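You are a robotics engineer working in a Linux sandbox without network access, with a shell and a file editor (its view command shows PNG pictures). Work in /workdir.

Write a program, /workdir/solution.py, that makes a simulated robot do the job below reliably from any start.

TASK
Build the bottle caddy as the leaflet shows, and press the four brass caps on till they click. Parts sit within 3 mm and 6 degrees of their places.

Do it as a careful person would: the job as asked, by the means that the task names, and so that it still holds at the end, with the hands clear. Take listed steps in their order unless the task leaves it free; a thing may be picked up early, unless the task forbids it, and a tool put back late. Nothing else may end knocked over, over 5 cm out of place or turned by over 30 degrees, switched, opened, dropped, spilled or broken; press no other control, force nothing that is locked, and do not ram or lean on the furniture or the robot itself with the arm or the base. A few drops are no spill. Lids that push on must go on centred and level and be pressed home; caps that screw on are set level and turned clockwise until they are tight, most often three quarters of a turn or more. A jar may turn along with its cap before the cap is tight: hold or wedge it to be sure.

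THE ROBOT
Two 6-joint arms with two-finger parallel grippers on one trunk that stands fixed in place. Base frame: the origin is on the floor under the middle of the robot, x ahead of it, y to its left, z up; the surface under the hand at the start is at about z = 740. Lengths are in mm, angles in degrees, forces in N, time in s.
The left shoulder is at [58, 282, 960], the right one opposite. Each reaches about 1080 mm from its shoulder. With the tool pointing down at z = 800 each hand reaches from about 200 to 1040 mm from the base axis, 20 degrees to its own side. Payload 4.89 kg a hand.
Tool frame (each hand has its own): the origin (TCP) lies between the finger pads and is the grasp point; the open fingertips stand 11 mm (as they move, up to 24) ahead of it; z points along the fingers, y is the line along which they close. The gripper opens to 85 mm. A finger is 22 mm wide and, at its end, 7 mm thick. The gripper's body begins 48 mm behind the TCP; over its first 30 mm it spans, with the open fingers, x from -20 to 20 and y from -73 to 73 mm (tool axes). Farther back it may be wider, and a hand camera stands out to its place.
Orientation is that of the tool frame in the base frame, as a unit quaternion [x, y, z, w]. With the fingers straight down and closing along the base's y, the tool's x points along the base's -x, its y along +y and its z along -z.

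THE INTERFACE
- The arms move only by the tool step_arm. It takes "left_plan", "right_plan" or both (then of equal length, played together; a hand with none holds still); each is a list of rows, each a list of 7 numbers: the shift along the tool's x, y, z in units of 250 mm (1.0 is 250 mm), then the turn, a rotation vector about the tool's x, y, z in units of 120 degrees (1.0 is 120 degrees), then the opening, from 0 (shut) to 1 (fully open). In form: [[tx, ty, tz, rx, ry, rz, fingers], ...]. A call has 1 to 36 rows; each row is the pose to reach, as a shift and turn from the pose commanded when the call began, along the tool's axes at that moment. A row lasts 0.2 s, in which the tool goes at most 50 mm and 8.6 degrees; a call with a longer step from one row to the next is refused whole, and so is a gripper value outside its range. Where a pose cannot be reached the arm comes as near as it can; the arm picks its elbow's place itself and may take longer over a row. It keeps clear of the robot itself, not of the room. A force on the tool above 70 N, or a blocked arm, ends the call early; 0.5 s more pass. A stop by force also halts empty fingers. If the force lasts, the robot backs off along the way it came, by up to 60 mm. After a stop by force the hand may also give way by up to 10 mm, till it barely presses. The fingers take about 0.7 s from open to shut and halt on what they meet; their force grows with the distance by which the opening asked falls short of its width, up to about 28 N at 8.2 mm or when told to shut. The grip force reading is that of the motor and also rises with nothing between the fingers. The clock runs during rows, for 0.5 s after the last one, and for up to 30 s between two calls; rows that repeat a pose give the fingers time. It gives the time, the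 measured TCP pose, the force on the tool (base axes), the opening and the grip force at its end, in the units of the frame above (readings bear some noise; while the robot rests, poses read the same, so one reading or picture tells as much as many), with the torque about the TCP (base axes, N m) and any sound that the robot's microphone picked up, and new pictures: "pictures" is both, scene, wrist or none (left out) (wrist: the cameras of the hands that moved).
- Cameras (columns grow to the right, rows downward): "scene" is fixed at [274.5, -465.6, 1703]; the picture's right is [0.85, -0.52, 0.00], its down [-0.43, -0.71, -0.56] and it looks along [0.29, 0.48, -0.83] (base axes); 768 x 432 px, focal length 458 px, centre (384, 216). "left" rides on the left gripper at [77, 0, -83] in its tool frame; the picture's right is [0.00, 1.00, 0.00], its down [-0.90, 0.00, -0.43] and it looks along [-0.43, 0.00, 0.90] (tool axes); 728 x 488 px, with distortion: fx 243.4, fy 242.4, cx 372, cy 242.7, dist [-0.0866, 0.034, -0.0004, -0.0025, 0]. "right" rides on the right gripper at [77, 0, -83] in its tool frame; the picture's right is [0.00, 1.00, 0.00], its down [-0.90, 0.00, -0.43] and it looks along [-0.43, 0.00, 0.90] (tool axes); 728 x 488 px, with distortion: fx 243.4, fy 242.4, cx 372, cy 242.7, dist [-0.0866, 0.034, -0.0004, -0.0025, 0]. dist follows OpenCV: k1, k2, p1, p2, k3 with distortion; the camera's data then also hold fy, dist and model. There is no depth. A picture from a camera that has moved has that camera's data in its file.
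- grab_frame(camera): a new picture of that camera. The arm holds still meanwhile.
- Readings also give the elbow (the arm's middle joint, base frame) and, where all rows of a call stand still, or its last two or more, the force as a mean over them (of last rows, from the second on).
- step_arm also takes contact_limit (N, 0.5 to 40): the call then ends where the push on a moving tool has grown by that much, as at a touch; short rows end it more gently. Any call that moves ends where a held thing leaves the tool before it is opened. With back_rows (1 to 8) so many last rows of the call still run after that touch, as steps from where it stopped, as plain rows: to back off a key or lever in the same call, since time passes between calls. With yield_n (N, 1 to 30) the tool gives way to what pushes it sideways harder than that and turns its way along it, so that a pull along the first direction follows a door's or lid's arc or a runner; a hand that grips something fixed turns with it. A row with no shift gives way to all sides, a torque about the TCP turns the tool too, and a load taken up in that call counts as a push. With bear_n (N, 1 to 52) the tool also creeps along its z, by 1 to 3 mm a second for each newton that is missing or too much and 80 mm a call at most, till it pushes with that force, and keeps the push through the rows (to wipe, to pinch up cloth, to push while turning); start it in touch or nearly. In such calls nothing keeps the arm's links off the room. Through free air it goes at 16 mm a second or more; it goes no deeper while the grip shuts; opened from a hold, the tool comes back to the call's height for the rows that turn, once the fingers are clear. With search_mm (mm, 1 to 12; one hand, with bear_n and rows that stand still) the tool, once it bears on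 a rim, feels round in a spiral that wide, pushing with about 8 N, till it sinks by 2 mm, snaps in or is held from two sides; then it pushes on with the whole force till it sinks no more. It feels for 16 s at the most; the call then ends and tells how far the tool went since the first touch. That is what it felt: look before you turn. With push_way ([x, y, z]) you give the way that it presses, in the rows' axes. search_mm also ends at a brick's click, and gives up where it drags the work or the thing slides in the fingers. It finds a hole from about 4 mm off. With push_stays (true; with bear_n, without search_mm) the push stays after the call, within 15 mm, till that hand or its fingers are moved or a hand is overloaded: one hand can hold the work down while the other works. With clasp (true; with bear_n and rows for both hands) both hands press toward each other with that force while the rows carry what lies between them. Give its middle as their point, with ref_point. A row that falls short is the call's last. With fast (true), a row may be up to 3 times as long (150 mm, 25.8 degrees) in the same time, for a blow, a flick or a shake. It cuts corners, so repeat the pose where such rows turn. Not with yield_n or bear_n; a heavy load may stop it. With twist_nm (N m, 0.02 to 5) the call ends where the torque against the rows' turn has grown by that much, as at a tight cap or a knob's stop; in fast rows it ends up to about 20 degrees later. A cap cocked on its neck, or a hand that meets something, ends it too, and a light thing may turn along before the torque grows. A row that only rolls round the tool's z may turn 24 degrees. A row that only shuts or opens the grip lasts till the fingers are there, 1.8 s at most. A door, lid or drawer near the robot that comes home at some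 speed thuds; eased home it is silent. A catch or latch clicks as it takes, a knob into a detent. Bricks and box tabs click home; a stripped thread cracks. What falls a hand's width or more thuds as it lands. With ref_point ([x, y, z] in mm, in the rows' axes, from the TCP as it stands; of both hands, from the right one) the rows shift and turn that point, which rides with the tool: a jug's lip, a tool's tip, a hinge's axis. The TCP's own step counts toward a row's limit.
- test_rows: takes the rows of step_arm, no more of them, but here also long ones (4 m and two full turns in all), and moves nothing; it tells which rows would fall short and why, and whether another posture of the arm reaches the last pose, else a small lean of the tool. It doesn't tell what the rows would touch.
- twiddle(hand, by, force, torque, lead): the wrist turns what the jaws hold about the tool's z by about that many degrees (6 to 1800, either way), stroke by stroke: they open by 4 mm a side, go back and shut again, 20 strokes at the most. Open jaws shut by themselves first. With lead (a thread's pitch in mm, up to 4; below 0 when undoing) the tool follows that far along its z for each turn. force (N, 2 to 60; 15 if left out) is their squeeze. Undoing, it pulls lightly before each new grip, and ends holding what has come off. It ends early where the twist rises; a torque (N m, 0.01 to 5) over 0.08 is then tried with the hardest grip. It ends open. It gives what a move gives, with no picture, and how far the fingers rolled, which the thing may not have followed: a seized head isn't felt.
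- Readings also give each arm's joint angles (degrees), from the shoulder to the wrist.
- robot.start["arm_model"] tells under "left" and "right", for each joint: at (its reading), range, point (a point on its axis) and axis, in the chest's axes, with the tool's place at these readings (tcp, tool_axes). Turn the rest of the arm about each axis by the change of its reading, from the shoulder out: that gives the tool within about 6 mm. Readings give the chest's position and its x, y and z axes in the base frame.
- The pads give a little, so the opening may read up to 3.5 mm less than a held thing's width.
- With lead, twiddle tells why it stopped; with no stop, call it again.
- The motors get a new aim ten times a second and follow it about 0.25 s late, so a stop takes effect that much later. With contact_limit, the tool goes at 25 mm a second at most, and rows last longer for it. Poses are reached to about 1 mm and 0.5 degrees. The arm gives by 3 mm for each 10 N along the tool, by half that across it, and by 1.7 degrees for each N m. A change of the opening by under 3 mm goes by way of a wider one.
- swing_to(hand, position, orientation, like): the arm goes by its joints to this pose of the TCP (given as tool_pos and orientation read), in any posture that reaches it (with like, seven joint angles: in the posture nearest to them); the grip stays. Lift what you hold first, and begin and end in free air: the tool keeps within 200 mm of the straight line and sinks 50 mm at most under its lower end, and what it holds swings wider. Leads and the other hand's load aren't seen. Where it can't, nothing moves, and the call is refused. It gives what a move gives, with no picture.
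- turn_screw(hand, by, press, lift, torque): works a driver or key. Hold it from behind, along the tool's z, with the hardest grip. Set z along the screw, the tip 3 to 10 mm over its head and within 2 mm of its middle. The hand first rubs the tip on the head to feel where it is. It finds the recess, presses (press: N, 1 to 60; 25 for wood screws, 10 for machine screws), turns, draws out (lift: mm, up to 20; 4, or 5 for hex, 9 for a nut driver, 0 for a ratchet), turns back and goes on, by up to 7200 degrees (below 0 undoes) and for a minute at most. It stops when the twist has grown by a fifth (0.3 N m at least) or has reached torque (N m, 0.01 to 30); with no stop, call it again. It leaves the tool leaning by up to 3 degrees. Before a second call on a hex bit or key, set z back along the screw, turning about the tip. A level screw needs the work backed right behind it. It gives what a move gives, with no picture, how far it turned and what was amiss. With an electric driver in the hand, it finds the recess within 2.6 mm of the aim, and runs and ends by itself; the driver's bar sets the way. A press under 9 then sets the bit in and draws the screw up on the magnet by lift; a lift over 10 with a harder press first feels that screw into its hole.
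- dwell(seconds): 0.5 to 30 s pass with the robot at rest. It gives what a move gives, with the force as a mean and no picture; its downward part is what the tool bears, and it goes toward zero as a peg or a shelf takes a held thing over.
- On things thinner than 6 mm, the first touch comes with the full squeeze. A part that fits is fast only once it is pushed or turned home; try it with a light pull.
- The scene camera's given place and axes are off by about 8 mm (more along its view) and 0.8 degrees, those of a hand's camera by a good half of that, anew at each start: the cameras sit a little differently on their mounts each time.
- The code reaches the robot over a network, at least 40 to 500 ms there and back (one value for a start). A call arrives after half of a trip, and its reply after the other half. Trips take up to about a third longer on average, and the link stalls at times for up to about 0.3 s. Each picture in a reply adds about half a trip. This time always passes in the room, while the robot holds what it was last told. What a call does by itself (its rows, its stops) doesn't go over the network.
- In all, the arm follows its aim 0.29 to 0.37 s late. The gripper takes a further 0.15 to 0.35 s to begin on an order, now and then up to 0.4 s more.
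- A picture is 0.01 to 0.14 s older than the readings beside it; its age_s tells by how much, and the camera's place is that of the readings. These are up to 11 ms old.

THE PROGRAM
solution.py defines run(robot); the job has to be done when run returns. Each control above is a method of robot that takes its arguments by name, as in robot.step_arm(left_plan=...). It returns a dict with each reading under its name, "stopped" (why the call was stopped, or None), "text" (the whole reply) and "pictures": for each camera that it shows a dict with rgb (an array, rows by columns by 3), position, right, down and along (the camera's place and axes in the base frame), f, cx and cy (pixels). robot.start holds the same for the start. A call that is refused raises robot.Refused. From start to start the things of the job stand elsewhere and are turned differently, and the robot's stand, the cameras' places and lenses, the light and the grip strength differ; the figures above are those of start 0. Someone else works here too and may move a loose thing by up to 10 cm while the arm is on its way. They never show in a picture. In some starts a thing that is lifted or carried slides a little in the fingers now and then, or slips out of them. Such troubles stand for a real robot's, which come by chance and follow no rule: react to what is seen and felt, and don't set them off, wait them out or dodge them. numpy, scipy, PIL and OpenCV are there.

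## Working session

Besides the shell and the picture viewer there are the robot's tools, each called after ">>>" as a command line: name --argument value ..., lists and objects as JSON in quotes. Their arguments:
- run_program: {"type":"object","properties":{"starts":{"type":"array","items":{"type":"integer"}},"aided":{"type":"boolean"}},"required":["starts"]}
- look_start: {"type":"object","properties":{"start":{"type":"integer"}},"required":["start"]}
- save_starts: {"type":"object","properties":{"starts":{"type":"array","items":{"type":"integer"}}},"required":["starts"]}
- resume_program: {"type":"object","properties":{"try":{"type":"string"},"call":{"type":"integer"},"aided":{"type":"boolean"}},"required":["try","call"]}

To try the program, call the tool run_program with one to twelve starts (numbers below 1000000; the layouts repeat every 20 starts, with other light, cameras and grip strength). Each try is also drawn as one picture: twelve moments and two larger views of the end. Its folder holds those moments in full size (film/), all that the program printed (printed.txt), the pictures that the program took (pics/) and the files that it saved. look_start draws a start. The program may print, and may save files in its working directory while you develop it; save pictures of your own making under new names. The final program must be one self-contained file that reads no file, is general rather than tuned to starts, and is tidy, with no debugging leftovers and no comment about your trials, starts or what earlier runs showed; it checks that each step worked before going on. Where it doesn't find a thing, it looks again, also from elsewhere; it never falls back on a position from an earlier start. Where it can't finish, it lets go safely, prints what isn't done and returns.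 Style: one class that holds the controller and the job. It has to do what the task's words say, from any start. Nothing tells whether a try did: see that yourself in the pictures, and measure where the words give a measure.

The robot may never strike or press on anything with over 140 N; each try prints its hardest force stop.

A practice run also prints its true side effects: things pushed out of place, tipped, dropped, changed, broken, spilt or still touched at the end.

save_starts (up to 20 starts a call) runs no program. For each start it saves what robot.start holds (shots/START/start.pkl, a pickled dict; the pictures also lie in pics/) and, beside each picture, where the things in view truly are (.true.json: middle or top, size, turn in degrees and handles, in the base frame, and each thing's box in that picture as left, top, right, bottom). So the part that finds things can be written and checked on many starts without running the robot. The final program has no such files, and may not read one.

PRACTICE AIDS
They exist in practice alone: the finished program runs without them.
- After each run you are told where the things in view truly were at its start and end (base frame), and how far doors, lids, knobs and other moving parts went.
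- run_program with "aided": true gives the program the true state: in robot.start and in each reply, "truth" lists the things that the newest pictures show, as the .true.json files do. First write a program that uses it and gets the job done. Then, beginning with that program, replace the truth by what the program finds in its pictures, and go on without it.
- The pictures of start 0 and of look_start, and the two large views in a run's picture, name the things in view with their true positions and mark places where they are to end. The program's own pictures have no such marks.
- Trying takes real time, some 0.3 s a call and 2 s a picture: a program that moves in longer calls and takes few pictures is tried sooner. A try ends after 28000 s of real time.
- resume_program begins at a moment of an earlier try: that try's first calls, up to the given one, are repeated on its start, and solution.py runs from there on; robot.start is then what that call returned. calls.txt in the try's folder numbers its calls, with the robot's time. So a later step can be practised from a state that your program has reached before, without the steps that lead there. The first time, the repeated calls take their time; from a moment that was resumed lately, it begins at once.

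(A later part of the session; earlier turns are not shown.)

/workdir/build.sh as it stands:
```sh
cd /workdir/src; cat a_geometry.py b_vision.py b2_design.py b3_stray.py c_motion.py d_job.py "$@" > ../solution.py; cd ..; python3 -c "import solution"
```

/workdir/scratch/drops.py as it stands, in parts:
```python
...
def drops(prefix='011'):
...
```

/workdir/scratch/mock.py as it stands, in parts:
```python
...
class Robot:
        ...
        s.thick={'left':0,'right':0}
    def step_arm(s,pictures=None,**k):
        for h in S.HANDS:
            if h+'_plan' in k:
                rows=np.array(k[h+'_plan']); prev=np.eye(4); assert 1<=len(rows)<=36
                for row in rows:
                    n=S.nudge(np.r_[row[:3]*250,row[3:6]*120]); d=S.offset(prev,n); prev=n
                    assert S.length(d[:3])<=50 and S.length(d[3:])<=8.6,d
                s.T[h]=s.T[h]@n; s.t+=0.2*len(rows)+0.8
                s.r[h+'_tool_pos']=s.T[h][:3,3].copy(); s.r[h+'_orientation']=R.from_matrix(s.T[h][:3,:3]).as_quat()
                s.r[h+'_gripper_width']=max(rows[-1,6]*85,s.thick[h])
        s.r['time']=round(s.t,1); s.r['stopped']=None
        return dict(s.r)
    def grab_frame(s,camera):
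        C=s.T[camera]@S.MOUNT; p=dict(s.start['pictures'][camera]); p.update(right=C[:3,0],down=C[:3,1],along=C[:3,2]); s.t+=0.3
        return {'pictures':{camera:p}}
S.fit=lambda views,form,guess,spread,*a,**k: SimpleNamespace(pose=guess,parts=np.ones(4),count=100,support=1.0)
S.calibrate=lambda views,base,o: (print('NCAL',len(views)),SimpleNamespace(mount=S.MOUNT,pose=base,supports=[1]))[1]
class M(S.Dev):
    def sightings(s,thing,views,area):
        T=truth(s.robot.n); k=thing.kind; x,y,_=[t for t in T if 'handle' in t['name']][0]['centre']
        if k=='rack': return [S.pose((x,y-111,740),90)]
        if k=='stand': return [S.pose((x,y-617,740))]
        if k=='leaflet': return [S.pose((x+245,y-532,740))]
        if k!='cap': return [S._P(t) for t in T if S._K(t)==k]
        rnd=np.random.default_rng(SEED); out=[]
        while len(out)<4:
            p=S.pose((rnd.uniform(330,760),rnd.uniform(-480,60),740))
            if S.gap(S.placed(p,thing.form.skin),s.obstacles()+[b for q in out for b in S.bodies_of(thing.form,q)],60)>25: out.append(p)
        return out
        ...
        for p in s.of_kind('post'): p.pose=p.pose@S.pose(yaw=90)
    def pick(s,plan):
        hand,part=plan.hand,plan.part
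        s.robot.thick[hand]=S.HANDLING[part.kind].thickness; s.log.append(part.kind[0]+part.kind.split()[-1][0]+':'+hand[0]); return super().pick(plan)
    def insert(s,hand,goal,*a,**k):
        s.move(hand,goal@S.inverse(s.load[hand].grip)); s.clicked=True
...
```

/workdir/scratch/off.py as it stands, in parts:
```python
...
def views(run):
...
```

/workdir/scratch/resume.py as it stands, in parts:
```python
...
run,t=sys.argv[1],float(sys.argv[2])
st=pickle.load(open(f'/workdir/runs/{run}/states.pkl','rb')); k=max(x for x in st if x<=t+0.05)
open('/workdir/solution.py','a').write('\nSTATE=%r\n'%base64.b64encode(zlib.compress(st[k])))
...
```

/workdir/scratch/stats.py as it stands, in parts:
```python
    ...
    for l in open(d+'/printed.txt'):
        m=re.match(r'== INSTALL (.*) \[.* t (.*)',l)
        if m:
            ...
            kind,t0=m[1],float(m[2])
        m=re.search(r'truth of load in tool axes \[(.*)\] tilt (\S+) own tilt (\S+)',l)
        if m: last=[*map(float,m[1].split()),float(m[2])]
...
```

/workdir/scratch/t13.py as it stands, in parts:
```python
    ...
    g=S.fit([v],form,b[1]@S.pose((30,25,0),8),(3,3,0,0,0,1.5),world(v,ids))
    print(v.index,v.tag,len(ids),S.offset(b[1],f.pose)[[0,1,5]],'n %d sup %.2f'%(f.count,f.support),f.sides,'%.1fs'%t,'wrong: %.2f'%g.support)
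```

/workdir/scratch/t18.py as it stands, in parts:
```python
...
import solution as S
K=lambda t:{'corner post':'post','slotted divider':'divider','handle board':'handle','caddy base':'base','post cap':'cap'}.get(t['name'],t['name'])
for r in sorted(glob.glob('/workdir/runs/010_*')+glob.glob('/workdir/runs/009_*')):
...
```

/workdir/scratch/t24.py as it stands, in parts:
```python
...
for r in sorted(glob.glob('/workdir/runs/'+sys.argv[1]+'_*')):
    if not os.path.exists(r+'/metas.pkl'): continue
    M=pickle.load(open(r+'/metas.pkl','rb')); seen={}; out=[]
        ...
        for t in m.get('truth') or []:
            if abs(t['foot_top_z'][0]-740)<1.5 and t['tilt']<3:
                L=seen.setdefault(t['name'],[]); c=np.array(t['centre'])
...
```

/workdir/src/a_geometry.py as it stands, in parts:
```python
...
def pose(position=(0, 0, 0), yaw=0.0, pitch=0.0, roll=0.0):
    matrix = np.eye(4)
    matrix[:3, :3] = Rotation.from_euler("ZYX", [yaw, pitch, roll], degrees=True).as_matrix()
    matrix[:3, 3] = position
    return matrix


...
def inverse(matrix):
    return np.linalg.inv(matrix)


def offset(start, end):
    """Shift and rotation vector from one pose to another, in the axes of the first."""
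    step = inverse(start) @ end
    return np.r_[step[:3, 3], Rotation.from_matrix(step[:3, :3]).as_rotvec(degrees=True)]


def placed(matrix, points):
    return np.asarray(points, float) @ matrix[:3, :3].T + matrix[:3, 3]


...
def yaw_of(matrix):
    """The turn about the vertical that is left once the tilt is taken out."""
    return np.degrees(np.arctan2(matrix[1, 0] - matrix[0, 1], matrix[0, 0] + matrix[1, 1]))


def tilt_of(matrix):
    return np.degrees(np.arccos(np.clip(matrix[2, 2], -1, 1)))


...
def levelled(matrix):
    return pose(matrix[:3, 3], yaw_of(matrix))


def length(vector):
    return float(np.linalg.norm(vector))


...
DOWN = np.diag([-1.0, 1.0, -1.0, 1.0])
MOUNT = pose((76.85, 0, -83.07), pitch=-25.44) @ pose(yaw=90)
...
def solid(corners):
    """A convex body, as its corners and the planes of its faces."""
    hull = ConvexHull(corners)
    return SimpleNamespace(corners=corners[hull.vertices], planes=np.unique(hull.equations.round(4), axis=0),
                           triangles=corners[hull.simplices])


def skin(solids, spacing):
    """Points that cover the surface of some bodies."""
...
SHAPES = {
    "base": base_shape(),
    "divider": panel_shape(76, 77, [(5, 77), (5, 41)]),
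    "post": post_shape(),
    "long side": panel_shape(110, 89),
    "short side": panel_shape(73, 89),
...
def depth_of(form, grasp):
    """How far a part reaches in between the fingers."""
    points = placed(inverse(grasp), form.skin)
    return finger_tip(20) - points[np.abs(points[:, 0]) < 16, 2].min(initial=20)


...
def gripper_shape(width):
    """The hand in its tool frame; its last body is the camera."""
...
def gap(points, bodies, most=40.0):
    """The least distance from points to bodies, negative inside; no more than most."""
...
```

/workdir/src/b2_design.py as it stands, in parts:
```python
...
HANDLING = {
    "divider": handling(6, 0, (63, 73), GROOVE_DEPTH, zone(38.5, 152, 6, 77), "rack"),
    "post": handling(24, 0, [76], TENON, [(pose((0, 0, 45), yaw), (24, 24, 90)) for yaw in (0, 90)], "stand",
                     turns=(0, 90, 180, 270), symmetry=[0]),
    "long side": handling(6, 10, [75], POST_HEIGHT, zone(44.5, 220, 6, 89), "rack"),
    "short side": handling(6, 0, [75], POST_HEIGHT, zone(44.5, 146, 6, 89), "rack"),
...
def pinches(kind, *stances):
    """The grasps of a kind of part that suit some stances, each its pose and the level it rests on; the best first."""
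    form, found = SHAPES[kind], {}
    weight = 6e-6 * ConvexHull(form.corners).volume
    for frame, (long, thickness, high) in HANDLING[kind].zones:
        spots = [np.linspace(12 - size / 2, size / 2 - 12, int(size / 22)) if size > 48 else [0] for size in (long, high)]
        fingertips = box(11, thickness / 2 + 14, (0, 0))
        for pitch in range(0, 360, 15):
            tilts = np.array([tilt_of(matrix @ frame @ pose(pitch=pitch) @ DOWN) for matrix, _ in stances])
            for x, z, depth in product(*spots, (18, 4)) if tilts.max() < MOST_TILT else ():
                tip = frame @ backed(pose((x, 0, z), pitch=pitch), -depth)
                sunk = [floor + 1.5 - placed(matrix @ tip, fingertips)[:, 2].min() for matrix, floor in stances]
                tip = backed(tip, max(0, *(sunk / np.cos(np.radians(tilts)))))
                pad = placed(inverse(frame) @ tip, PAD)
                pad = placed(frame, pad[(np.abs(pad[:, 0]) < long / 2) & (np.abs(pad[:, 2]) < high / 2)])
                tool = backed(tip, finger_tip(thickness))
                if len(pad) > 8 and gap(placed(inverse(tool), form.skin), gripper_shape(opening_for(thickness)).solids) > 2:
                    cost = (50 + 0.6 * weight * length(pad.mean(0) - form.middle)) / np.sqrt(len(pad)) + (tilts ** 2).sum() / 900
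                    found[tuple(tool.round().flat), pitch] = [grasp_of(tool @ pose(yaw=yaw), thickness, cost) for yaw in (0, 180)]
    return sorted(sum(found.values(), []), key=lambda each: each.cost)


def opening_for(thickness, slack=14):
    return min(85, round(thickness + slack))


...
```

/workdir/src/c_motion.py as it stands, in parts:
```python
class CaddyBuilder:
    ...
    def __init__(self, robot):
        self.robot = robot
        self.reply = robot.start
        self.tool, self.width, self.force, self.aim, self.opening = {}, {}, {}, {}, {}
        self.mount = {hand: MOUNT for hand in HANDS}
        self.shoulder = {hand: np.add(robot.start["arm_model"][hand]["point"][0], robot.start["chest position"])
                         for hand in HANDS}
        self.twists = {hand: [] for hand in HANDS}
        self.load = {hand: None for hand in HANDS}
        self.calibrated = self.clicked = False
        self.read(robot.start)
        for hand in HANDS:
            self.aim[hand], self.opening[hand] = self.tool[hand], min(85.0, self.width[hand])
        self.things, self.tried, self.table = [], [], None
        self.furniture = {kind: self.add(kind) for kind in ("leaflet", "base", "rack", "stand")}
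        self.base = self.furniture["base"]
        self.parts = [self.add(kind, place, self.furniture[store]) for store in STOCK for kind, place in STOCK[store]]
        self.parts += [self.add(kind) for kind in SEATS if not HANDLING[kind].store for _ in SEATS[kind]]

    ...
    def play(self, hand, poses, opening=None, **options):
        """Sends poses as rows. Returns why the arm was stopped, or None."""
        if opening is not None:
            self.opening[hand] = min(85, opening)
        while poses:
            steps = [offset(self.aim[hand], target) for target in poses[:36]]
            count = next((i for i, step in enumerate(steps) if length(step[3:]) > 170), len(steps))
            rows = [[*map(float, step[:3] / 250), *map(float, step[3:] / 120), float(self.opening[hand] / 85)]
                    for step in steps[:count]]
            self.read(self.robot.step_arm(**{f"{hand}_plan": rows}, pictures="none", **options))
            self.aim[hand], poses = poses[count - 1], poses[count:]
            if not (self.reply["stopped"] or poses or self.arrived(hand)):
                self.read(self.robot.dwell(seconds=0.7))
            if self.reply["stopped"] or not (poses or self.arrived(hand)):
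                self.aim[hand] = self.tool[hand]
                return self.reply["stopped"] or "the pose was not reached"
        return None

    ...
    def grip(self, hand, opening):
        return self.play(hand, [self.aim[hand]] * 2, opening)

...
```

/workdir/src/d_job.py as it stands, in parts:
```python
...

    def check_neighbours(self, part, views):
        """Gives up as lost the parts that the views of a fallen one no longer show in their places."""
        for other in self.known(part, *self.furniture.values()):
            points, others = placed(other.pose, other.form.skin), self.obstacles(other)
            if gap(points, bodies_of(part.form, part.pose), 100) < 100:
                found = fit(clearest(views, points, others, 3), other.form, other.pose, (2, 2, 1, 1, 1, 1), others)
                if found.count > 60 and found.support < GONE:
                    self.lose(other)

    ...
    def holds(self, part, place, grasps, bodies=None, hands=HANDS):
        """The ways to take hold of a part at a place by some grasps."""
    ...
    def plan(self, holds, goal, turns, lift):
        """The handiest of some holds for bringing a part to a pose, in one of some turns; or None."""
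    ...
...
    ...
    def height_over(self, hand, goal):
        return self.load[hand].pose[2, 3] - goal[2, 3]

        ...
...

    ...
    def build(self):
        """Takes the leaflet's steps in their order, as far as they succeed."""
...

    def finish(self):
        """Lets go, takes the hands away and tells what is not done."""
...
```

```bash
            tool = backed(self.grasp_pose(hold), depth_of(part.form, hold.grasp.pose) + height)
            self.go(hand, *self.beside(hand, tool, across), self.within_reach(hand, raised(tool, 30)), opening=hold.opening)
            views.append(self.look(hand))
            found = self.measure(part, views, spread, point, widen=3)
            if not found.seen and (len(views) == 2 or not part.holder and found.count > 15):
                for thing in filter(None, (part.holder, part)):
                    self.lose(thing)
                raise RuntimeError(f"the {part.kind} is not where it was")

    def close_on(self, hand, tool, hover):
        """Brings the open hand along its fingers to a pose and shuts it there. Tells whether it got there."""
        self.settle(hand, backed(tool, hover))
        blocked = self.move(hand, backed(self.aim[hand], -hover), contact_limit=5)
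        short = offset(self.tool[hand], tool)[2]
        if blocked and short > 3:
            return False
        if blocked or abs(short) > 1:
            self.move(hand, backed(self.aim[hand], 1.5 if blocked else -short), contact_limit=5)
        self.grip(hand, 0)
        return True

    def take_hold(self, hold):
        """Grips a part. Returns its pose in the hand."""
        hand, part, grasp = hold.hand, hold.part, hold.grasp
        reached = self.close_on(hand, self.grasp_pose(hold), max(22, depth_of(part.form, grasp.pose) + 5))
        if not reached or abs(self.width[hand] - grasp.thickness + 0.7) > 2.5:
            self.release(hand, hold.opening)
            if part.grip is None:
                self.lose(part)
            raise RuntimeError(f"the fingers did not get hold of the {part.kind}")
        return nudge(offset(self.tool[hand], part.pose @ grasp.pose) * (1, 0, 1, 0, 1, 0)) @ inverse(grasp.pose)

    def take_load(self, hold, grip):
        part = hold.part
        self.load[hold.hand], part.grip, part.span, part.holder, part.seat = part, grip, hold.grasp.thickness, None, None

    def pick(self, hold):
        hand, part = hold.hand, hold.part
        lift = max(35, HANDLING[part.kind].entry + 12) if part.holder is self.base else 35
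        self.tried.append((hand, self.grasp_pose(hold)))
        self.take_turn(hand)
        self.sight(hold)
        self.take_load(hold, self.take_hold(hold))
        self.move(hand, raised(self.aim[hand], lift), step=12)

    def release(self, hand, opening):
        """Lets go, at first only by a crack so that the part comes to rest upright, and withdraws."""
        if self.load[hand]:
            self.unload(self.load[hand])
        self.play(hand, [self.aim[hand]] * 6, self.width[hand] + 3.5)
        self.grip(hand, opening)
        self.move(hand, backed(self.aim[hand], 70), step=20)

    def hand_over(self, plan):
        """Passes a part from one hand to the other in the air."""
        giver, hold, part = plan.giver.hand, plan.hold, plan.hold.part
        self.tried.append((hold.hand, plan.meeting @ hold.grasp.pose))
        self.go(giver, plan.meeting @ inverse(part.grip))
        self.post_watcher(giver, plan.meeting, 0)
        self.update_grip(giver)
        self.go(hold.hand, backed(self.grasp_pose(hold), depth_of(part.form, hold.grasp.pose) + 40), opening=hold.opening)
        self.update_grip(giver)
        grip = self.take_hold(hold)
        self.release(giver, opening_for(part.span))
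        self.take_load(hold, grip)
        self.park(giver)

    def aim_at(self, hand, seat):
        """Carries the load to its seat, and measures the caddy and the grip on the way down."""
        part, entry = self.load[hand], HANDLING[self.load[hand].kind].entry
        anchors, views = self.anchors(part.kind, seat), []
        for across, height, tolerance in ((70, 70, 4), (0, 22, 1)):
            tool = raised(self.goal_for(part.kind, seat), entry + height) @ inverse(part.grip)
            choices = sorted(self.beside(hand, tool, across), reverse=bool(anchors),
                             key=lambda choice: length(choice[:2, 3] - self.base.pose[:2, 3]))
            self.go(hand, *choices, self.within_reach(hand, raised(tool, 15)))
            views.append(self.look(hand))
            found = self.measure_base(views)
            gone = [self.base] if found.count > 100 and not found.seen else []
            for thing, point in anchors:
                found = self.measure(thing, views, (1, 1, 0.05, 0.7, 0.7, 1), point)
                gone += [thing] if len(views) == 2 and found.count > 60 and found.support < GONE else []
            if gone:
                self.move(hand, self.within_reach(hand, raised(self.aim[hand], 100)))
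                self.lose(gone[0])
                raise RuntimeError(f"the {gone[0].kind} is not where it was")
            goal = self.goal_for(part.kind, seat)
            self.post_watcher(hand, goal, entry + 22)
            self.update_grip(hand, views[-1], tolerance)
        return goal

    def height_over(self, hand, goal):
        return self.load[hand].pose[2, 3] - goal[2, 3]

    def lower(self, hand, goal, height, speed, push=4):
        """Lowers the load toward a height over its goal. Tells whether a push stopped it."""
        drop = self.height_over(hand, goal) - height
        return drop > 0 and bool(self.move(hand, raised(self.aim[hand], -drop), step=speed / 5, contact_limit=push))

    def wiggle(self, hand, radius):
        """Presses lightly and goes round in small circles. Returns the push that is left."""
        centre = raised(self.aim[hand], min(0, self.tool[hand][2, 3] - 1.5 - self.aim[hand][2, 3]))
        angles = np.linspace(0, 3.5 * np.pi, 21) if radius else []
        circles = [shifted(centre, radius * min(1, 0.3 + a / 4) * np.array([np.cos(a), np.sin(a), 0])) for a in angles]
        self.play(hand, circles + [centre] * 4)
        return self.force[hand][2]

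    def rock_in(self, hand, goal, aside):
        """Sets a short rail between the long ones, one end after the other, each drawn clear of its shoulder."""
        stops = [shifted(goal @ pose((along, 0, height), pitch=pitch), 3 * np.asarray(aside)) @ inverse(self.load[hand].grip)
                 for along, height, pitch in ((-2.5, 12, 2.2), (-2.5, 7.5, 2.2), (2.5, 7.5, 2.2), (2.5, 3.5, 0))]
        if not self.move(hand, *stops, step=1.2, turn=0.7, contact_limit=8):
            self.move(hand, raised(goal, 3) @ inverse(self.load[hand].grip), step=2)

    def slide_in(self, hand, goal, entry, aside):
        """Lowers the load until it rests at its goal, or on a rim that wiggling does not clear. Once
        it is in its guides it is kept a little aside, away from the parts that it has to pass."""
        self.play(hand, [self.aim[hand]] * 3)
        free = self.force[hand][2]
        for _ in range(7):
            if not self.lower(hand, goal, entry - 5, 6):
                if length(aside) and self.load[hand].kind == "short rail":
                    self.rock_in(hand, goal, aside)
                elif length(aside):
                    self.move(hand, shifted(self.aim[hand], aside))
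                aside = (0, 0, 0)
                if not self.lower(hand, goal, 3, 15):
                    self.lower(hand, goal, -6, 6)
            if self.clicked or self.height_over(hand, goal) < 1.5:
                return
            if all(self.wiggle(hand, radius) - free > 1.5 or self.clicked for radius in (0, 1.5, 2.8)):
                return

    def insert(self, hand, goal, entry, aside=(0, 0, 0), click=False):
        """Brings the load down to its goal; where it meets a rim, it is lifted and tried a little aside."""
        part, height = self.load[hand], entry
        self.clicked = False
        for along, across in ((0, 0), (0, 0), (0, 1.2), (0, -1.2), (1.5, 0), (-1.5, 0)):
            self.settle(hand, raised(goal @ pose((along, across, 0)), height + 3) @ inverse(part.grip))
            self.slide_in(hand, goal, height, aside)
            for push in (7, 10) if click else ():
                if not self.clicked and self.height_over(hand, goal) < 5:
                    self.lower(hand, goal, -8, 4, push)
            if not self.clicked and abs(self.height_over(hand, goal)) > 2.2:
                self.update_grip(hand)
            rise = self.misfit(part, goal)[1]
            if self.clicked if click else rise < 3:
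                return
            height = entry if click or rise > entry - 12 else rise + 2
            self.move(hand, raised(self.aim[hand], max(4, height + 6 - self.height_over(hand, goal))))
        self.move(hand, raised(self.aim[hand], entry + 12 - self.height_over(hand, goal)), step=10)
        raise RuntimeError(f"the {part.kind} did not go in")

    def put_down(self, plan):
        """Leaves the load at the free place of a plan."""
        hand, part = plan.hold.hand, plan.hold.part
        store = HANDLING[part.kind].store
        if plan.giver:
            self.hand_over(plan)
        self.tried.append((hand, plan.goal @ plan.hold.grasp.pose))
        self.go(hand, self.within_reach(hand, raised(plan.goal, STORE_DEPTH[store] + 45) @ inverse(part.grip)))
        self.post_watcher(hand, plan.goal, STORE_DEPTH[store] + 45)
        self.update_grip(hand)
        self.insert(hand, plan.goal, STORE_DEPTH[store])
        self.release(hand, plan.opening)
        part.pose, part.holder = rested(part.kind, plan.goal), self.furniture.get(store)

    def let_go(self, hand):
        """Lowers the load until it touches something, and leaves it there."""
        part = self.load[hand]
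        self.move(hand, raised(self.aim[hand], TABLE - placed(part.pose, part.form.corners)[:, 2].min()), contact_limit=5)
        self.release(hand, opening_for(part.span))

    def empty_hands(self):
        """Puts down what a hand still holds, to be looked at and gripped afresh, and opens a hand that lost its load."""
        for hand in HANDS:
            part = self.load[hand]
            if part:
                self.take_turn(hand)
                hold = SimpleNamespace(part=part, hand=hand, grasp=grasp_of(inverse(part.grip), part.span, 0), cost=0)
                plan = self.plan_relay(part, lambda *stances: [hold])
                if plan:
                    self.put_down(plan)
                else:
                    self.let_go(hand)
                self.lose(part)
            elif self.opening[hand] == 0:
                self.release(hand, 20)

    # ------------------------------------------------------------ the job

    def relay(self, part, seat=None):
        """Moves a part to a free place; with a seat, to one from which a hand can take it there. Tells whether it could."""
        place = part.pose if self.astray(part) else levelled(part.pose)
        floor = placed(place, part.form.corners)[:, 2].min()

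        def holds(*stances):
            return self.holds(part, place, HANDLING[part.kind].grasps + pinches(part.kind, (place, floor), *stances))

        plan = self.plan_relay(part, holds, seat)
        if plan:
            self.pick(plan.giver or plan.hold)
            self.put_down(plan)
        return plan is not None

    def recover(self):
        """Sees to it that the hands are empty, and that every part is known and stands as it should."""
        self.empty_hands()
        self.find(self.furniture.values())
        for _ in range(12):
            lost = [part for part in self.parts if part.lost]
            astray = [part for part in self.parts if self.astray(part)]
            if lost:
                self.locate(lost[0])
            elif not astray:
                return
            else:
                moved = next(filter(self.relay, astray), None)
                if moved is None:
                    raise RuntimeError(f"no hand can pick up the fallen {astray[0].kind}")
                self.lose(moved)
        raise RuntimeError("the parts do not stay where they are put")

    def make_room(self):
        """Moves parts away from the base while they can still be got at."""
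        for part in self.parts:
            if part.holder is None and self.walled_in(part, part.pose):
                self.relay(part)

    def choose(self, kind, seat):
        """The handiest plan for a seat. A part that is there already, but sits badly, goes first."""
        parts = [part for part in self.of_kind(kind) if part.seat is None]
        parts = [part for part in parts if part.holder is self.base] or parts
        for last_try in (False, True):
            plan = cheapest(filter(None, (self.plan_seat(part, part.pose, seat) for part in parts)))
            if plan:
                return plan
            if last_try or not any(self.relay(part, seat) for part in parts):
                raise RuntimeError(f"no hand can bring a {kind} to its place")

    def straighten(self, divider):
        """Sets a divider upright if it leans in its groove."""
        hold = cheapest(self.holds(divider, self.base.pose @ divider.seat, HANDLING["divider"].grasps))
        for _ in range(3) if hold else ():
            hand, goal = hold.hand, self.base.pose @ divider.seat
            self.take_turn(hand)
            self.go(hand, self.within_reach(hand, raised(goal @ hold.grasp.pose, 90)))
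            views, others = [self.look(hand)], self.obstacles(divider)
            found = max((fit(views, divider.form, goal @ pose(roll=lean), (1, 0.5, 0.3, 2, 0.3, 0.5), others)
                         for lean in (0, -6, 6, -12, 12)), key=lambda each: each.support)
            if tilt_of(found.pose) < 2 or found.support < SEEN:
                break
            self.grip(hand, 55)
            self.close_on(hand, goal @ hold.grasp.pose, 45)
            self.release(hand, hold.opening)
            divider.pose = goal

    def sits_well(self, hand, part):
        """Looks at a part that has been let go: with the watching hand, and if need be from two more sides."""
        views = [self.look(OTHER[hand])]
        for tool in [None] + self.beside(hand, self.aim[hand], 90, 30):
            if tool is not None:
                self.take_turn(hand)
                if not self.travel(hand, tool):
                    continue
                views.append(self.look(hand))
            self.measure_base(views)
            top = (0, 0, part.form.corners[:, 2].max())
            if self.measure(part, views, (1.5, 1.0, 2, 1.2, 1.2, 0.7), top, widen=4).seen and self.sits_in(part, part.seat):
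                return True
        return False

    def install(self, kind, seat):
        """Brings a part to a seat and checks that it sits there; a cap does once it has clicked."""
        for divider in self.of_kind("divider") if kind == "handle" else ():
            self.straighten(divider)
        plan = self.choose(kind, seat)
        hand, part, seat = plan.hold.hand, plan.hold.part, seat @ plan.turn
        self.pick(plan.hold)
        goal = self.aim_at(hand, seat)
        outward = unit((goal[:3, 3] - self.base.pose[:3, 3]) * (1, 1, 0))
        aside = 0.8 * outward if "side" in kind or "rail" in kind else (0, 0, 0)
        self.insert(hand, goal, HANDLING[kind].entry, aside, click=kind == "cap")
        self.release(hand, plan.opening)
        part.pose, part.holder, part.seat = goal, self.base, seat
        if not (self.clicked if kind == "cap" else self.sits_well(hand, part)):
            part.seat = None
            self.lose(part)
            raise RuntimeError(f"the {kind} does not sit well")

    def open_seats(self):
        """The seats that are still to be filled, in the leaflet's order; within a step, the far ones first."""
        filled = [part.seat[:3, 3] for part in self.parts if part.seat is not None and not part.lost]
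        return [(kind, seat) for kind, seats in SEATS.items()
                for seat in sorted(seats, key=lambda seat: -length((self.base.pose @ seat)[:3, 3] - self.shoulder["right"]))
                if all(length(seat[:3, 3] - point) > 1 for point in filled)]

    def advance(self):
        """Fills the next seat."""
        self.recover()
        self.make_room()
        for kind, seat in self.open_seats()[:1]:
            self.install(kind, seat)

    def persist(self, step, *arguments):
        """Does a step, and begins it anew where it went wrong. Tells whether it got done."""
        for _ in range(6):
            try:
                step(*arguments)
                return True
            except (RuntimeError, self.robot.Refused) as trouble:
                print(f"Trouble: {trouble}.")
            except LookupError as trouble:
                print(f"Giving up: {trouble}.")
                break
        return False

    def build(self):
        """Takes the leaflet's steps in their order, as far as they succeed."""
        going = self.persist(self.take_stock)
        for _ in range(2 * len(self.parts)):
            going = going and self.open_seats() and self.persist(self.advance)

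    def finish(self):
        """Lets go, takes the hands away and tells what is not done."""
        self.persist(self.empty_hands)
        for hand in HANDS:
            if self.load[hand]:
                self.persist(self.let_go, hand)
            self.persist(self.park, hand)
        left = [kind for kind, _ in self.open_seats()]
        print("Not done, still to be fitted: " + ", ".join(left) if left else "The caddy is built and all four caps clicked.")
EOF
python3 - <<'EOF'
import re
p='/workdir/src/a_geometry.py'; s=open(p).read()
s=s.replace('''def clearance(points, bodies):
    """The gap between points and the table or some bodies."""
    return min(gap(points, bodies), points[:, 2].min() - TABLE)''','''def clearance(points, bodies, most=40.0):
    """The gap between points and the table or some bodies."""
    return min(gap(points, bodies, most), points[:, 2].min() - TABLE)''')
open(p,'w').write(s)
p='/workdir/src/b2_design.py'; s=open(p).read()
s=s.replace('def grasp(matrix','def grasp_of(matrix').replace('[grasp(pose(yaw=turn)','[grasp_of(pose(yaw=turn)').replace('[grasp(tool @','[grasp_of(tool @')
s=s.replace('''PARKED =''','''def can_meet(first, second):
    """Whether two hands can hold a part by two grasps at once, about at right angles, and come and go."""
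    between = inverse(first.pose) @ second.pose
    if not 57 < tilt_of(between) < 117:
        return False
    one, other = (gripper_shape(opening_for(grasp.thickness)) for grasp in (first, second))
    return all(gap(placed(pose((0, 0, a)) @ backed(between, b), other.skin), one.solids, 6) >= 6
               for a, b in ((0, 0), (0, 25), (0, 50), (25, 0), (50, 0)))


def meeting_frame(left, right):
    """The frame midway between two hands in which both point down alike, each from its own side."""
    matrix = pose((left[:3, 3] + right[:3, 3]) / 2)
    y, z = unit(right[:3, 2] - left[:3, 2]), unit(-right[:3, 2] - left[:3, 2])
    matrix[:3, :3] = np.c_[np.cross(y, z), y, z]
    return matrix


def cheapest(choices):
    return min((choice for choice in choices if choice.cost < np.inf), key=lambda choice: choice.cost, default=None)


PARKED =''')
s=s.replace('SEEN = 0.45','''SEARCH = [np.array(spot) for spot in product((430, 700), (-380, -130, 120, 370))]

# A thing is gone, seen, or surely found where so much of its edges shows.
GONE, SEEN, SURE = 0.3, 0.45, 0.6''')
open(p,'w').write(s)
EOF
sh build.sh z_run.py
```

```text
(no output)
```

```bash
cd /workdir && cat > src/dev_log.py <<'EOF'

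import pickle as _pickle, time as _time, traceback as _tb
def _K(t): return {'corner post':'post','slotted divider':'divider','handle board':'handle','caddy base':'base','post cap':'cap'}.get(t['name'],t['name'])
def _P(t): return pose((*t['centre'][:2],t['foot_top_z'][0]+(13 if 'post' in t['name'] else 20 if 'base' in t['name'] else 0)),t['yaw'])
def _f(a,n=1): return '['+' '.join('%.*f'%(n,x) for x in np.ravel(a))+']'
def _p(m): return '%s yaw %.0f tilt %.0f'%(_f(m[:3,3],0),yaw_of(m),tilt_of(m))
def _h(h): return '%s %s z%s t%d o%d c%.1f'%(h.hand,_f(h.grasp.pose[:3,3],0),_f(h.grasp.pose[:3,2],1),h.grasp.thickness,getattr(h,'opening',0),h.cost)
class Dev(CaddyBuilder):
    def __init__(self, robot):
        self.metas=[]; self.tag=''; self.truth=None; self.goal=None; self.states={}; self.notes=[]; self.marks=[]
        np.set_printoptions(precision=2,suppress=True,linewidth=200)
        super().__init__(robot)
    def add(self,*a):
        t=super().add(*a); t.number=len(self.things)-1; return t
    def note(self,*a):
        print('!!',self.reply['time'],self.tag,*a)
    def look(self,hand):
        r=self.robot.grab_frame(camera=hand); self.truth=r.get('truth')
        if r.get('heard'): self.note('heard in look',r['heard'])
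        return self.view_of(hand,r['pictures'][hand])
    def view_of(self,hand,picture):
        v=super().view_of(hand,picture)
        m={k:x for k,x in vars(v).items() if k!='rgb'}; m['tag']=self.tag; m['time']=self.reply['time']; m['width']=self.width[hand]; m['truth']=self.truth
        m['things']=[(t.kind,t.pose,t.grip,t.seat) for t in self.things]; m['holders']=[(t.holder and t.holder.number,t.lost) for t in self.things]
        v.index=len(self.metas); self.metas.append(m)
        print('  view',v.index,hand)
        self.check_truth(hand)
        return v
    def read(self,reply):
        if reply.get('heard') and reply['heard']!='snap': self.note('heard',reply['heard'],reply['time'])
        if reply['stopped'] and 'as much as was asked' not in reply['stopped']: self.note('stopped',reply['stopped'][:90],_f(reply['left_tool_pos'],0),_f(reply['right_tool_pos'],0),reply['left_gripper_width'],reply['right_gripper_width'])
        super().read(reply)
    def play(self,hand,poses,opening=None,**o):
        r=super().play(hand,poses,opening,**o)
        extra={k:v for k,v in self.reply.items() if not k.startswith(('left','right','chest','stopped')) and k not in('text','pictures','truth','time','stopped','arm_model')}
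        rel=''
        if self.goal is not None and self.load[hand]: rel='rel '+_f(offset(self.goal,self.load[hand].pose),1)
        print('   ',hand[0],self.reply['time'],len(poses),_f(self.tool[hand][:3,3]),'yaw %.1f'%yaw_of(self.tool[hand]@DOWN),'d',_f(self.tool[hand][:3,3]-poses[-1][:3,3]),'F',_f(self.force[hand]),'w',self.width[hand],rel,('CONTACT' if r and 'as much as was asked' in r else r) or '',extra or '',o.get('contact_limit',''))
        if r=='the pose was not reached': self.note('not reached',hand,_f(self.tool[hand][:3,3]-poses[-1][:3,3]),_f(self.force[hand]),_p(poses[-1]@DOWN),self.reply.get('text','')[:150].replace('\n',' '))
        return r
    def route(self,hand,target):
        t=_time.time();r=super().route(hand,target)
        if r is None or _time.time()-t>3: print('  route',hand,_f(target[:3,3]),r and len(r),'%.1fs'%(_time.time()-t))
        return r
    def sightings(self,thing,views,area):
        r=super().sightings(thing,views,area)
        print('  sightings',thing.kind,[_f((*m[:2,3],yaw_of(m)),0) for m in r]); return r
    def survey(self,shift=(0,0)):
        if self.metas: self.note('survey',shift)
        return super().survey(shift)
    def measure(self,thing,views,spread,point=(0,0,0),**k):
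        b=thing.pose;f=super().measure(thing,views,spread,point,**k)
        print('  measure',thing.kind,thing.number,'d',_f(offset(b@pose(point),f.pose@pose(point))),'n %d sup %.2f'%(f.count,f.support),'' if f.seen else 'UNSEEN',
              'vs seat '+_f(offset(self.base.pose@thing.seat@pose(point),f.pose@pose(point))) if thing.seat is not None else '')
        return f
    def measure_grip(self,views,part,tool,widen,slide):
        f=super().measure_grip(views,part,tool,widen,slide)
        print('  grip',widen,slide,'d',_f(offset(np.eye(4),inverse(tool)@f.pose@inverse(part.grip))),'n %d sup %.2f'%(f.count,f.support))
        return f
    def update_grip(self,hand,*a):
        b=self.load[hand].grip; super().update_grip(hand,*a)
        d=offset(np.eye(4),self.load[hand].grip@inverse(b))[[0,2,4]]
        if np.abs(d).max()>3: self.note('slid',_f(d))
        self.check_truth(hand,'after update')
    def check_truth(self,hand,tag=''):
        L=self.load[hand]
        if L and self.truth:
            c=placed(L.pose,(L.form.skin.min(0)+L.form.skin.max(0))/2)
            T=sorted((t for t in self.truth if _K(t)==L.kind),key=lambda t:length(c-t['centre']))
            if T and length(c-T[0]['centre'])<35: print('     truth of load in tool axes',_f(self.tool[hand][:3,:3].T@(T[0]['centre']-c)),'tilt',T[0].get('tilt'),'own tilt %.1f'%tilt_of(L.pose),tag)
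    def post_watcher(self,hand,*a):
        r=super().post_watcher(hand,*a)
        if not r: self.note('no watcher')
        return r
    def insert(self,hand,goal,*a,**k):
        self.goal=goal; print('  INSERT',self.load[hand].kind); t=self.reply['time']
        try: super().insert(hand,goal,*a,**k)
        finally: self.goal=None
        print('  INSERTED %.0f'%(self.reply['time']-t))
    def slide_in(self,hand,goal,*a):
        super().slide_in(hand,goal,*a)
        if self.height_over(hand,goal)>3 and not self.clicked: self.note('stuck at %.1f'%self.height_over(hand,goal))
    def plan_relay(self,part,holds,seat=None):
        t=_time.time(); p=super().plan_relay(part,holds,seat)
        self.note('relay',part.kind,'early' if seat is None else '','%.0fs'%(_time.time()-t),*(['NO PLAN'] if p is None else [_h(p.hold),'to',_p(p.goal),'c%.1f'%p.cost]+(['GIVER',_h(p.giver)] if p.giver else [])))
        return p
    def trace(self,part,views,*g):
        t=_time.time(); f=super().trace(part,views,*g); tr=''
        c=placed(f.pose,(part.form.skin.min(0)+part.form.skin.max(0))/2)
        T=sorted((t for m in self.metas[-len(views):] for t in m['truth'] or () if _K(t)==part.kind),key=lambda t:length(c-t['centre']))
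        if T: tr='truth off %.1f tilt %s'%(length(c-T[0]['centre']),T[0].get('tilt'))
        self.note('trace',part.kind,part.number,'views %d+%d'%(len(self.metas)-len(views),len(views)),_p(f.pose),'sup %.2f n %d %.0fs'%(f.support,f.count,_time.time()-t),tr)
        return f
    def take_in(self,part):
        super().take_in(part)
        if part.holder: self.note('in',part.holder.kind,'seated' if part.seat is not None else '')
    def lose(self,thing):
        if not thing.lost and _tb.extract_stack()[-2].name=='check_neighbours': self.note('neighbour gone',thing.kind,thing.number)
        super().lose(thing)
    def close_on(self,hand,tool,hover):
        if _tb.extract_stack()[-2].name=='straighten': self.note('STRAIGHTEN')
        return super().close_on(hand,tool,hover)
    def calibrate_camera(self,hand):
        self.tag='cal'; r=super().calibrate_camera(hand)
        print('mount',hand,_f(offset(MOUNT,self.mount[hand]),2),'base',_f(self.base.pose[:3,3],2),yaw_of(self.base.pose)); return r
    def take_stock(self):
        self.tag='survey'; super().take_stock()
        for t in self.things: print('  thing',t.number,t.kind,_f((*t.pose[:3,3],yaw_of(t.pose))))
    def snapshot(self):
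        self.states[self.reply['time']]=_pickle.dumps(dict(shoulder=self.shoulder,table=self.table,mount=self.mount,aim=self.aim,opening=self.opening,twists=self.twists,tried=self.tried,
            load={h:p and p.number for h,p in self.load.items()},
            things=[{**{k:v for k,v in vars(t).items() if k!='form'},'holder':t.holder and t.holder.number} for t in self.things]))
    def relay(self,part,seat=None):
        self.snapshot(); return super().relay(part,seat)
    def install(self,kind,seat):
        self.tag=kind; print('== INSTALL',kind,_f(seat[:3,3],0),'t',self.reply['time'])
        return super().install(kind,seat)
    def advance(self):
        self.snapshot()
        try: super().advance()
        except (RuntimeError,self.robot.Refused) as e: self.note('TROUBLE',e); raise
        except LookupError as e: self.note('GIVE UP',e,_tb.format_exc() if type(e) is not LookupError else ''); raise
    def save(self):
        _pickle.dump(self.metas,open('metas.pkl','wb')); _pickle.dump(self.states,open('states.pkl','wb'))
        print('='*3200)
    def restore(self,blob):
        st=_pickle.loads(blob)
        for k in ('mount','aim','opening','twists','table','shoulder','tried'): setattr(self,k,st[k])
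        for t,d in zip(self.things,st['things']):
            vars(t).update(d); t.form=SHAPES[t.kind]; t.holder=None if d['holder'] is None else self.things[d['holder']]
        self.load={h:None if n is None else self.things[n] for h,n in st['load'].items()}
        self.take_stock=lambda:None; self.calibrated=True

def run(robot):
    if 'STATE' in globals():
        import base64,zlib
        robot.start=dict(robot.start); robot.start.update(robot.dwell(seconds=0.5)); robot.start.setdefault('arm_model',{h:{'point':[[60,s*420,0]]} for h,s in (('left',1),('right',-1))})
    c=Dev(robot)
    if 'STATE' in globals(): c.restore(zlib.decompress(base64.b64decode(STATE)))
    try: c.build(); c.finish()
    except Exception: print('!!',_tb.format_exc())
    finally: c.save()
EOF
python3 - <<'EOF'
p='/workdir/scratch/mock.py'; s=open(p).read()
s=s.replace("pose=guess,parts=np.ones(4),count=100","pose=guess,count=100")
s=s.replace('''    def pick(s,plan):
        hand,part=plan.hand,plan.part
        s.robot.thick[hand]=S.HANDLING[part.kind].thickness; s.log.append(part.kind[0]+part.kind.split()[-1][0]+':'+hand[0]); return super().pick(plan)
''','''    def take_hold(s,hold):
        s.robot.thick[hold.hand]=hold.grasp.thickness; return super().take_hold(hold)
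    def release(s,hand,opening):
        super().release(hand,opening); s.robot.thick[hand]=0
    def locate(s,part):
        part.lost=False; s.take_in(part)
''')
s=s.replace("s.r[h+'_gripper_width']=max(rows[-1,6]*85,s.thick[h])","s.r[h+'_gripper_width']=max(rows[-1,6]*85,s.thick[h]); assert 0<=rows[-1,6]<=1")
open(p,'w').write(s)
EOF
cat scratch/resume.py; sh build.sh dev_log.py && cd scratch && time python3 mock.py 0 2>&1 | cut -c1-900
```

```text
import sys,pickle,base64,zlib
run,t=sys.argv[1],float(sys.argv[2])
st=pickle.load(open(f'/workdir/runs/{run}/states.pkl','rb')); k=max(x for x in st if x<=t+0.05)
open('/workdir/solution.py','a').write('\nSTATE=%r\n'%base64.b64encode(zlib.compress(st[k])))
L=[l.split() for l in open(f'/workdir/runs/{run}/calls.txt') if l.split()[0].isdigit()]
print(k,[l for l in L if abs(float(l[1])-k)<1.2])
0 20s cpu sim 821 161 The cadd 0 ['long side relay long side 6s left [-108 0 94] z[0.5 0.0 -0.9] t6 o20 c15.1 to [610 295 750] yaw 180 tilt 0 c16.4']
real	0m20.684s
user	0m20.499s
sys	0m0.080s
```

```bash
cd /workdir/scratch && cat > t30.py <<'EOF'
from mock import *
import mock
def at_relay(n):
    mock.SEED=n; r=Robot(n%20);c=M(r);c.log=[]
    class Stop(Exception): pass
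    def relay(part,seat=None):
        if part.kind=='long side': c.arg=(part,seat); raise Stop
        return M.relay(c,part,seat)
    c.relay=relay
    with contextlib.redirect_stdout(io.StringIO()):
        try: c.build()
        except Stop: pass
    return c
if __name__=='__main__':
    c=at_relay(0); part,seat=c.arg
    place=S.levelled(part.pose); G=S.pinches(part.kind,(place,750),(S.pose(),0)); print(len(G))
    H=list(c.holds(part,place,G))
    for h in H[:24]: print(S._h(h),'g %.1f'%h.grasp.cost,'depth %.0f'%S.depth_of(part.form,h.grasp.pose),'tip',S._f(S.placed(h.grasp.pose,(0,0,24)),0))
    print(len(H))
EOF
python3 t30.py
```

```text
632
left [-101 0 82] z[0.5 0.0 -0.9] t6 o20 c16.9 g 9.3 depth 34 tip [-89 0 62]
left [-108 0 73] z[0.5 0.0 -0.9] t6 o20 c20.7 g 9.8 depth 39 tip [-96 0 52]
left [103 0 96] z[-0.3 0.0 -1.0] t6 o20 c19.7 g 10.7 depth 19 tip [97 0 73]
left [103 0 96] z[-0.3 0.0 -1.0] t6 o20 c16.9 g 10.7 depth 19 tip [97 0 73]
left [-103 0 96] z[0.3 0.0 -1.0] t6 o20 c20.7 g 10.7 depth 19 tip [-97 0 73]
left [-103 0 96] z[0.3 0.0 -1.0] t6 o20 c16.8 g 10.7 depth 19 tip [-97 0 73]
left [-102 0 81] z[0.7 0.0 -0.7] t6 o20 c17.8 g 11.9 depth 35 tip [-85 0 64]
left [-108 0 94] z[0.5 0.0 -0.9] t6 o20 c15.1 g 12.2 depth 20 tip [-96 0 74]
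left [-90 0 91] z[0.7 0.0 -0.7] t6 o20 c24.3 g 12.9 depth 36 tip [-73 0 74]
left [-112 0 48] z[0.7 0.0 -0.7] t6 o20 c25.0 g 13.4 depth 36 tip [-95 0 31]
left [-112 0 70] z[0.7 0.0 -0.7] t6 o20 c21.9 g 13.4 depth 36 tip [-95 0 53]
left [-112 0 26] z[0.7 0.0 -0.7] t6 o20 c24.3 g 13.5 depth 35 tip [-95 0 9]
left [-112 0 91] z[0.7 0.0 -0.7] t6 o20 c19.0 g 15.1 depth 21 tip [-95 0 74]
13
```

```bash
cd /workdir && python3 - <<'EOF'
p='/workdir/src/b2_design.py'; s=open(p).read()
old=s[s.index("                if len(pad) > 8 and gap("):s.index("                    found[tuple")]
new='''                if len(pad) > 8 and gap(placed(inverse(tool), form.skin), gripper_shape(opening_for(thickness)).solids) > 2:
                    cost = ((50 + 0.6 * weight * length(pad.mean(0) - form.middle)) / np.sqrt(len(pad))
                            + 180 / max(8, depth_of(form, tool)) + (tilts ** 2).sum() / 900)
'''
s=s.replace(old,new); open(p,'w').write(s)
EOF
sh build.sh dev_log.py; cd scratch; cat > t31.py <<'EOF'
# detection of the forced drops with the controller's own trace; caches the poses
from drops import *
import time
D=drops()
def controller(d,cls=None,robot=None):
    n=int(d.run.split('start')[1])%20
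    robot=robot or SimpleNamespace(start=pickle.load(open(f'/workdir/shots/{n}/start.pkl','rb')),Refused=KeyError)
    c=(cls or S.Dev)(robot); v=d.views[-1]
    for t,(k,P,G,seat),(h,lost) in zip(c.things,v.things,v.holders):
        assert t.kind==k; t.pose=P; t.seat=seat; t.holder=None if h is None else c.things[h]; t.lost=lost
    c.calibrated=True
    first=views(d.run); v0=[x for x in first if x.tag not in('survey','cal')][0]
    c.table=S.solid(np.concatenate([S.placed(P,S.SHAPES[k].skin) for k,P,_,_ in v0.things]))
    part=c.things[d.number]; c.lose(part)
    return c,part
if __name__=='__main__':
    out={}
    for i in map(int,sys.argv[2:]):
        d=D[i]; c,part=controller(d); c.metas=[vars(v) for v in d.views]
        f=c.trace(part,d.views); out[i]=f
    pickle.dump(out,open(f'traced{sys.argv[1]}.pkl','wb'))
EOF
(python3 t31.py 0 $(seq 0 2 35) > o0.txt 2>&1 & python3 t31.py 1 $(seq 1 2 35) > o1.txt 2>&1; wait); paste -d'\n' o0.txt o1.txt | cut -c14-
```

```text
 cap 19 views 0+8 [577 -20 759] yaw -114 tilt 175 sup 0.88 n 349 14s 
 long rail 16 views 0+8 [652 -384 740] yaw -150 tilt 1 sup 0.84 n 838 27s truth off 0.6 tilt 0
 handle 10 views 0+8 [701 63 871] yaw 61 tilt 120 sup 0.75 n 1294 30s truth off 0.6 tilt 120
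 cap 21 views 0+8 [779 -244 740] yaw -0 tilt 1 sup 0.96 n 277 14s 
 long rail 15 views 0+8 [642 -207 760] yaw -3 tilt 2 sup 0.77 n 1073 27s truth off 0.9 tilt 0
 long side 8 views 0+8 [526 -67 819] yaw 95 tilt 131 sup 0.80 n 718 27s truth off 0.6 tilt 50
 cap 22 views 0+8 [400 -92 741] yaw -1 tilt 2 sup 0.84 n 300 13s 
 long rail 16 views 0+8 [691 -345 740] yaw -1 tilt 1 sup 0.96 n 1466 25s truth off 0.4 tilt 0
 short side 6 views 0+8 [529 253 740] yaw -5 tilt 18 sup 0.88 n 803 27s truth off 0.7 tilt 18
 cap 21 views 0+8 [430 -111 741] yaw -0 tilt 6 sup 0.87 n 307 13s 
 long rail 15 views 0+8 [580 -384 739] yaw 3 tilt 0 sup 0.93 n 1065 25s truth off 1.3 tilt 0
 post 13 views 0+8 [685 146 751] yaw 49 tilt 90 sup 0.74 n 477 34s truth off 1.1 tilt 90
 short side 6 views 0+8 [348 29 742] yaw -109 tilt 89 sup 0.82 n 739 24s truth off 0.7 tilt 90
 cap 20 views 0+8 [429 130 761] yaw -1 tilt 6 sup 0.87 n 249 15s 
 post 14 views 0+8 [507 -15 752] yaw -67 tilt 90 sup 0.85 n 614 41s truth off 0.9 tilt 90
 divider 4 views 0+8 [471 227 751] yaw -167 tilt 66 sup 0.96 n 736 20s truth off 0.8 tilt 67
 cap 20 views 0+8 [514 194 747] yaw -180 tilt 93 sup 0.78 n 238 16s 
 long rail 16 views 0+8 [458 21 740] yaw 122 tilt 1 sup 0.91 n 849 38s truth off 0.8 tilt 0
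 cap 19 views 0+8 [369 -462 740] yaw -0 tilt 1 sup 0.91 n 286 17s 
 long rail 16 views 0+8 [576 -388 756] yaw 9 tilt 179 sup 0.94 n 1272 33s truth off 0.5 tilt 180
 post 14 views 0+8 [597 18 773] yaw 115 tilt 0 sup 0.73 n 683 41s truth off 0.2 tilt 0
 short side 6 views 0+8 [190 27 757] yaw 171 tilt 56 sup 0.56 n 737 27s truth off 0.4 tilt 124
 cap 19 views 0+8 [442 -40 741] yaw -0 tilt 4 sup 0.86 n 298 14s 
 long rail 15 views 0+8 [487 -100 751] yaw -99 tilt 13 sup 0.93 n 1326 33s truth off 1.1 tilt 12
 cap 20 views 0+8 [554 -199 761] yaw 0 tilt 3 sup 0.73 n 196 15s 
 short rail 18 views 0+8 [611 -310 740] yaw 2 tilt 0 sup 0.96 n 746 23s truth off 0.8 tilt 0
 post 12 views 0+8 [536 -163 752] yaw -17 tilt 90 sup 0.90 n 760 36s truth off 1.3 tilt 90
 divider 4 views 0+8 [557 194 767] yaw 180 tilt 30 sup 0.82 n 778 31s truth off 0.8 tilt 31
 cap 20 views 0+8 [491 -206 757] yaw -91 tilt 93 sup 0.49 n 253 17s 
 short rail 17 views 0+8 [681 -377 756] yaw -39 tilt 178 sup 0.95 n 712 24s truth off 0.6 tilt 180
 post 12 views 0+8 [471 172 773] yaw -129 tilt 0 sup 0.74 n 720 35s truth off 0.3 tilt 0
 divider 4 views 0+8 [608 336 775] yaw 175 tilt 99 sup 0.97 n 741 24s truth off 0.9 tilt 99
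 cap 21 views 0+8 [736 189 818] yaw -123 tilt 73 sup 0.47 n 265 15s 
 long rail 16 views 0+8 [657 -295 753] yaw -155 tilt 10 sup 0.96 n 1182 28s truth off 0.4 tilt 10
 post 13 views 0+8 [605 -52 752] yaw 53 tilt 84 sup 0.90 n 918 32s truth off 0.5 tilt 83
 short side 6 views 0+8 [704 215 800] yaw 59 tilt 90 sup 0.93 n 743 19s truth off 0.8 tilt 90
```

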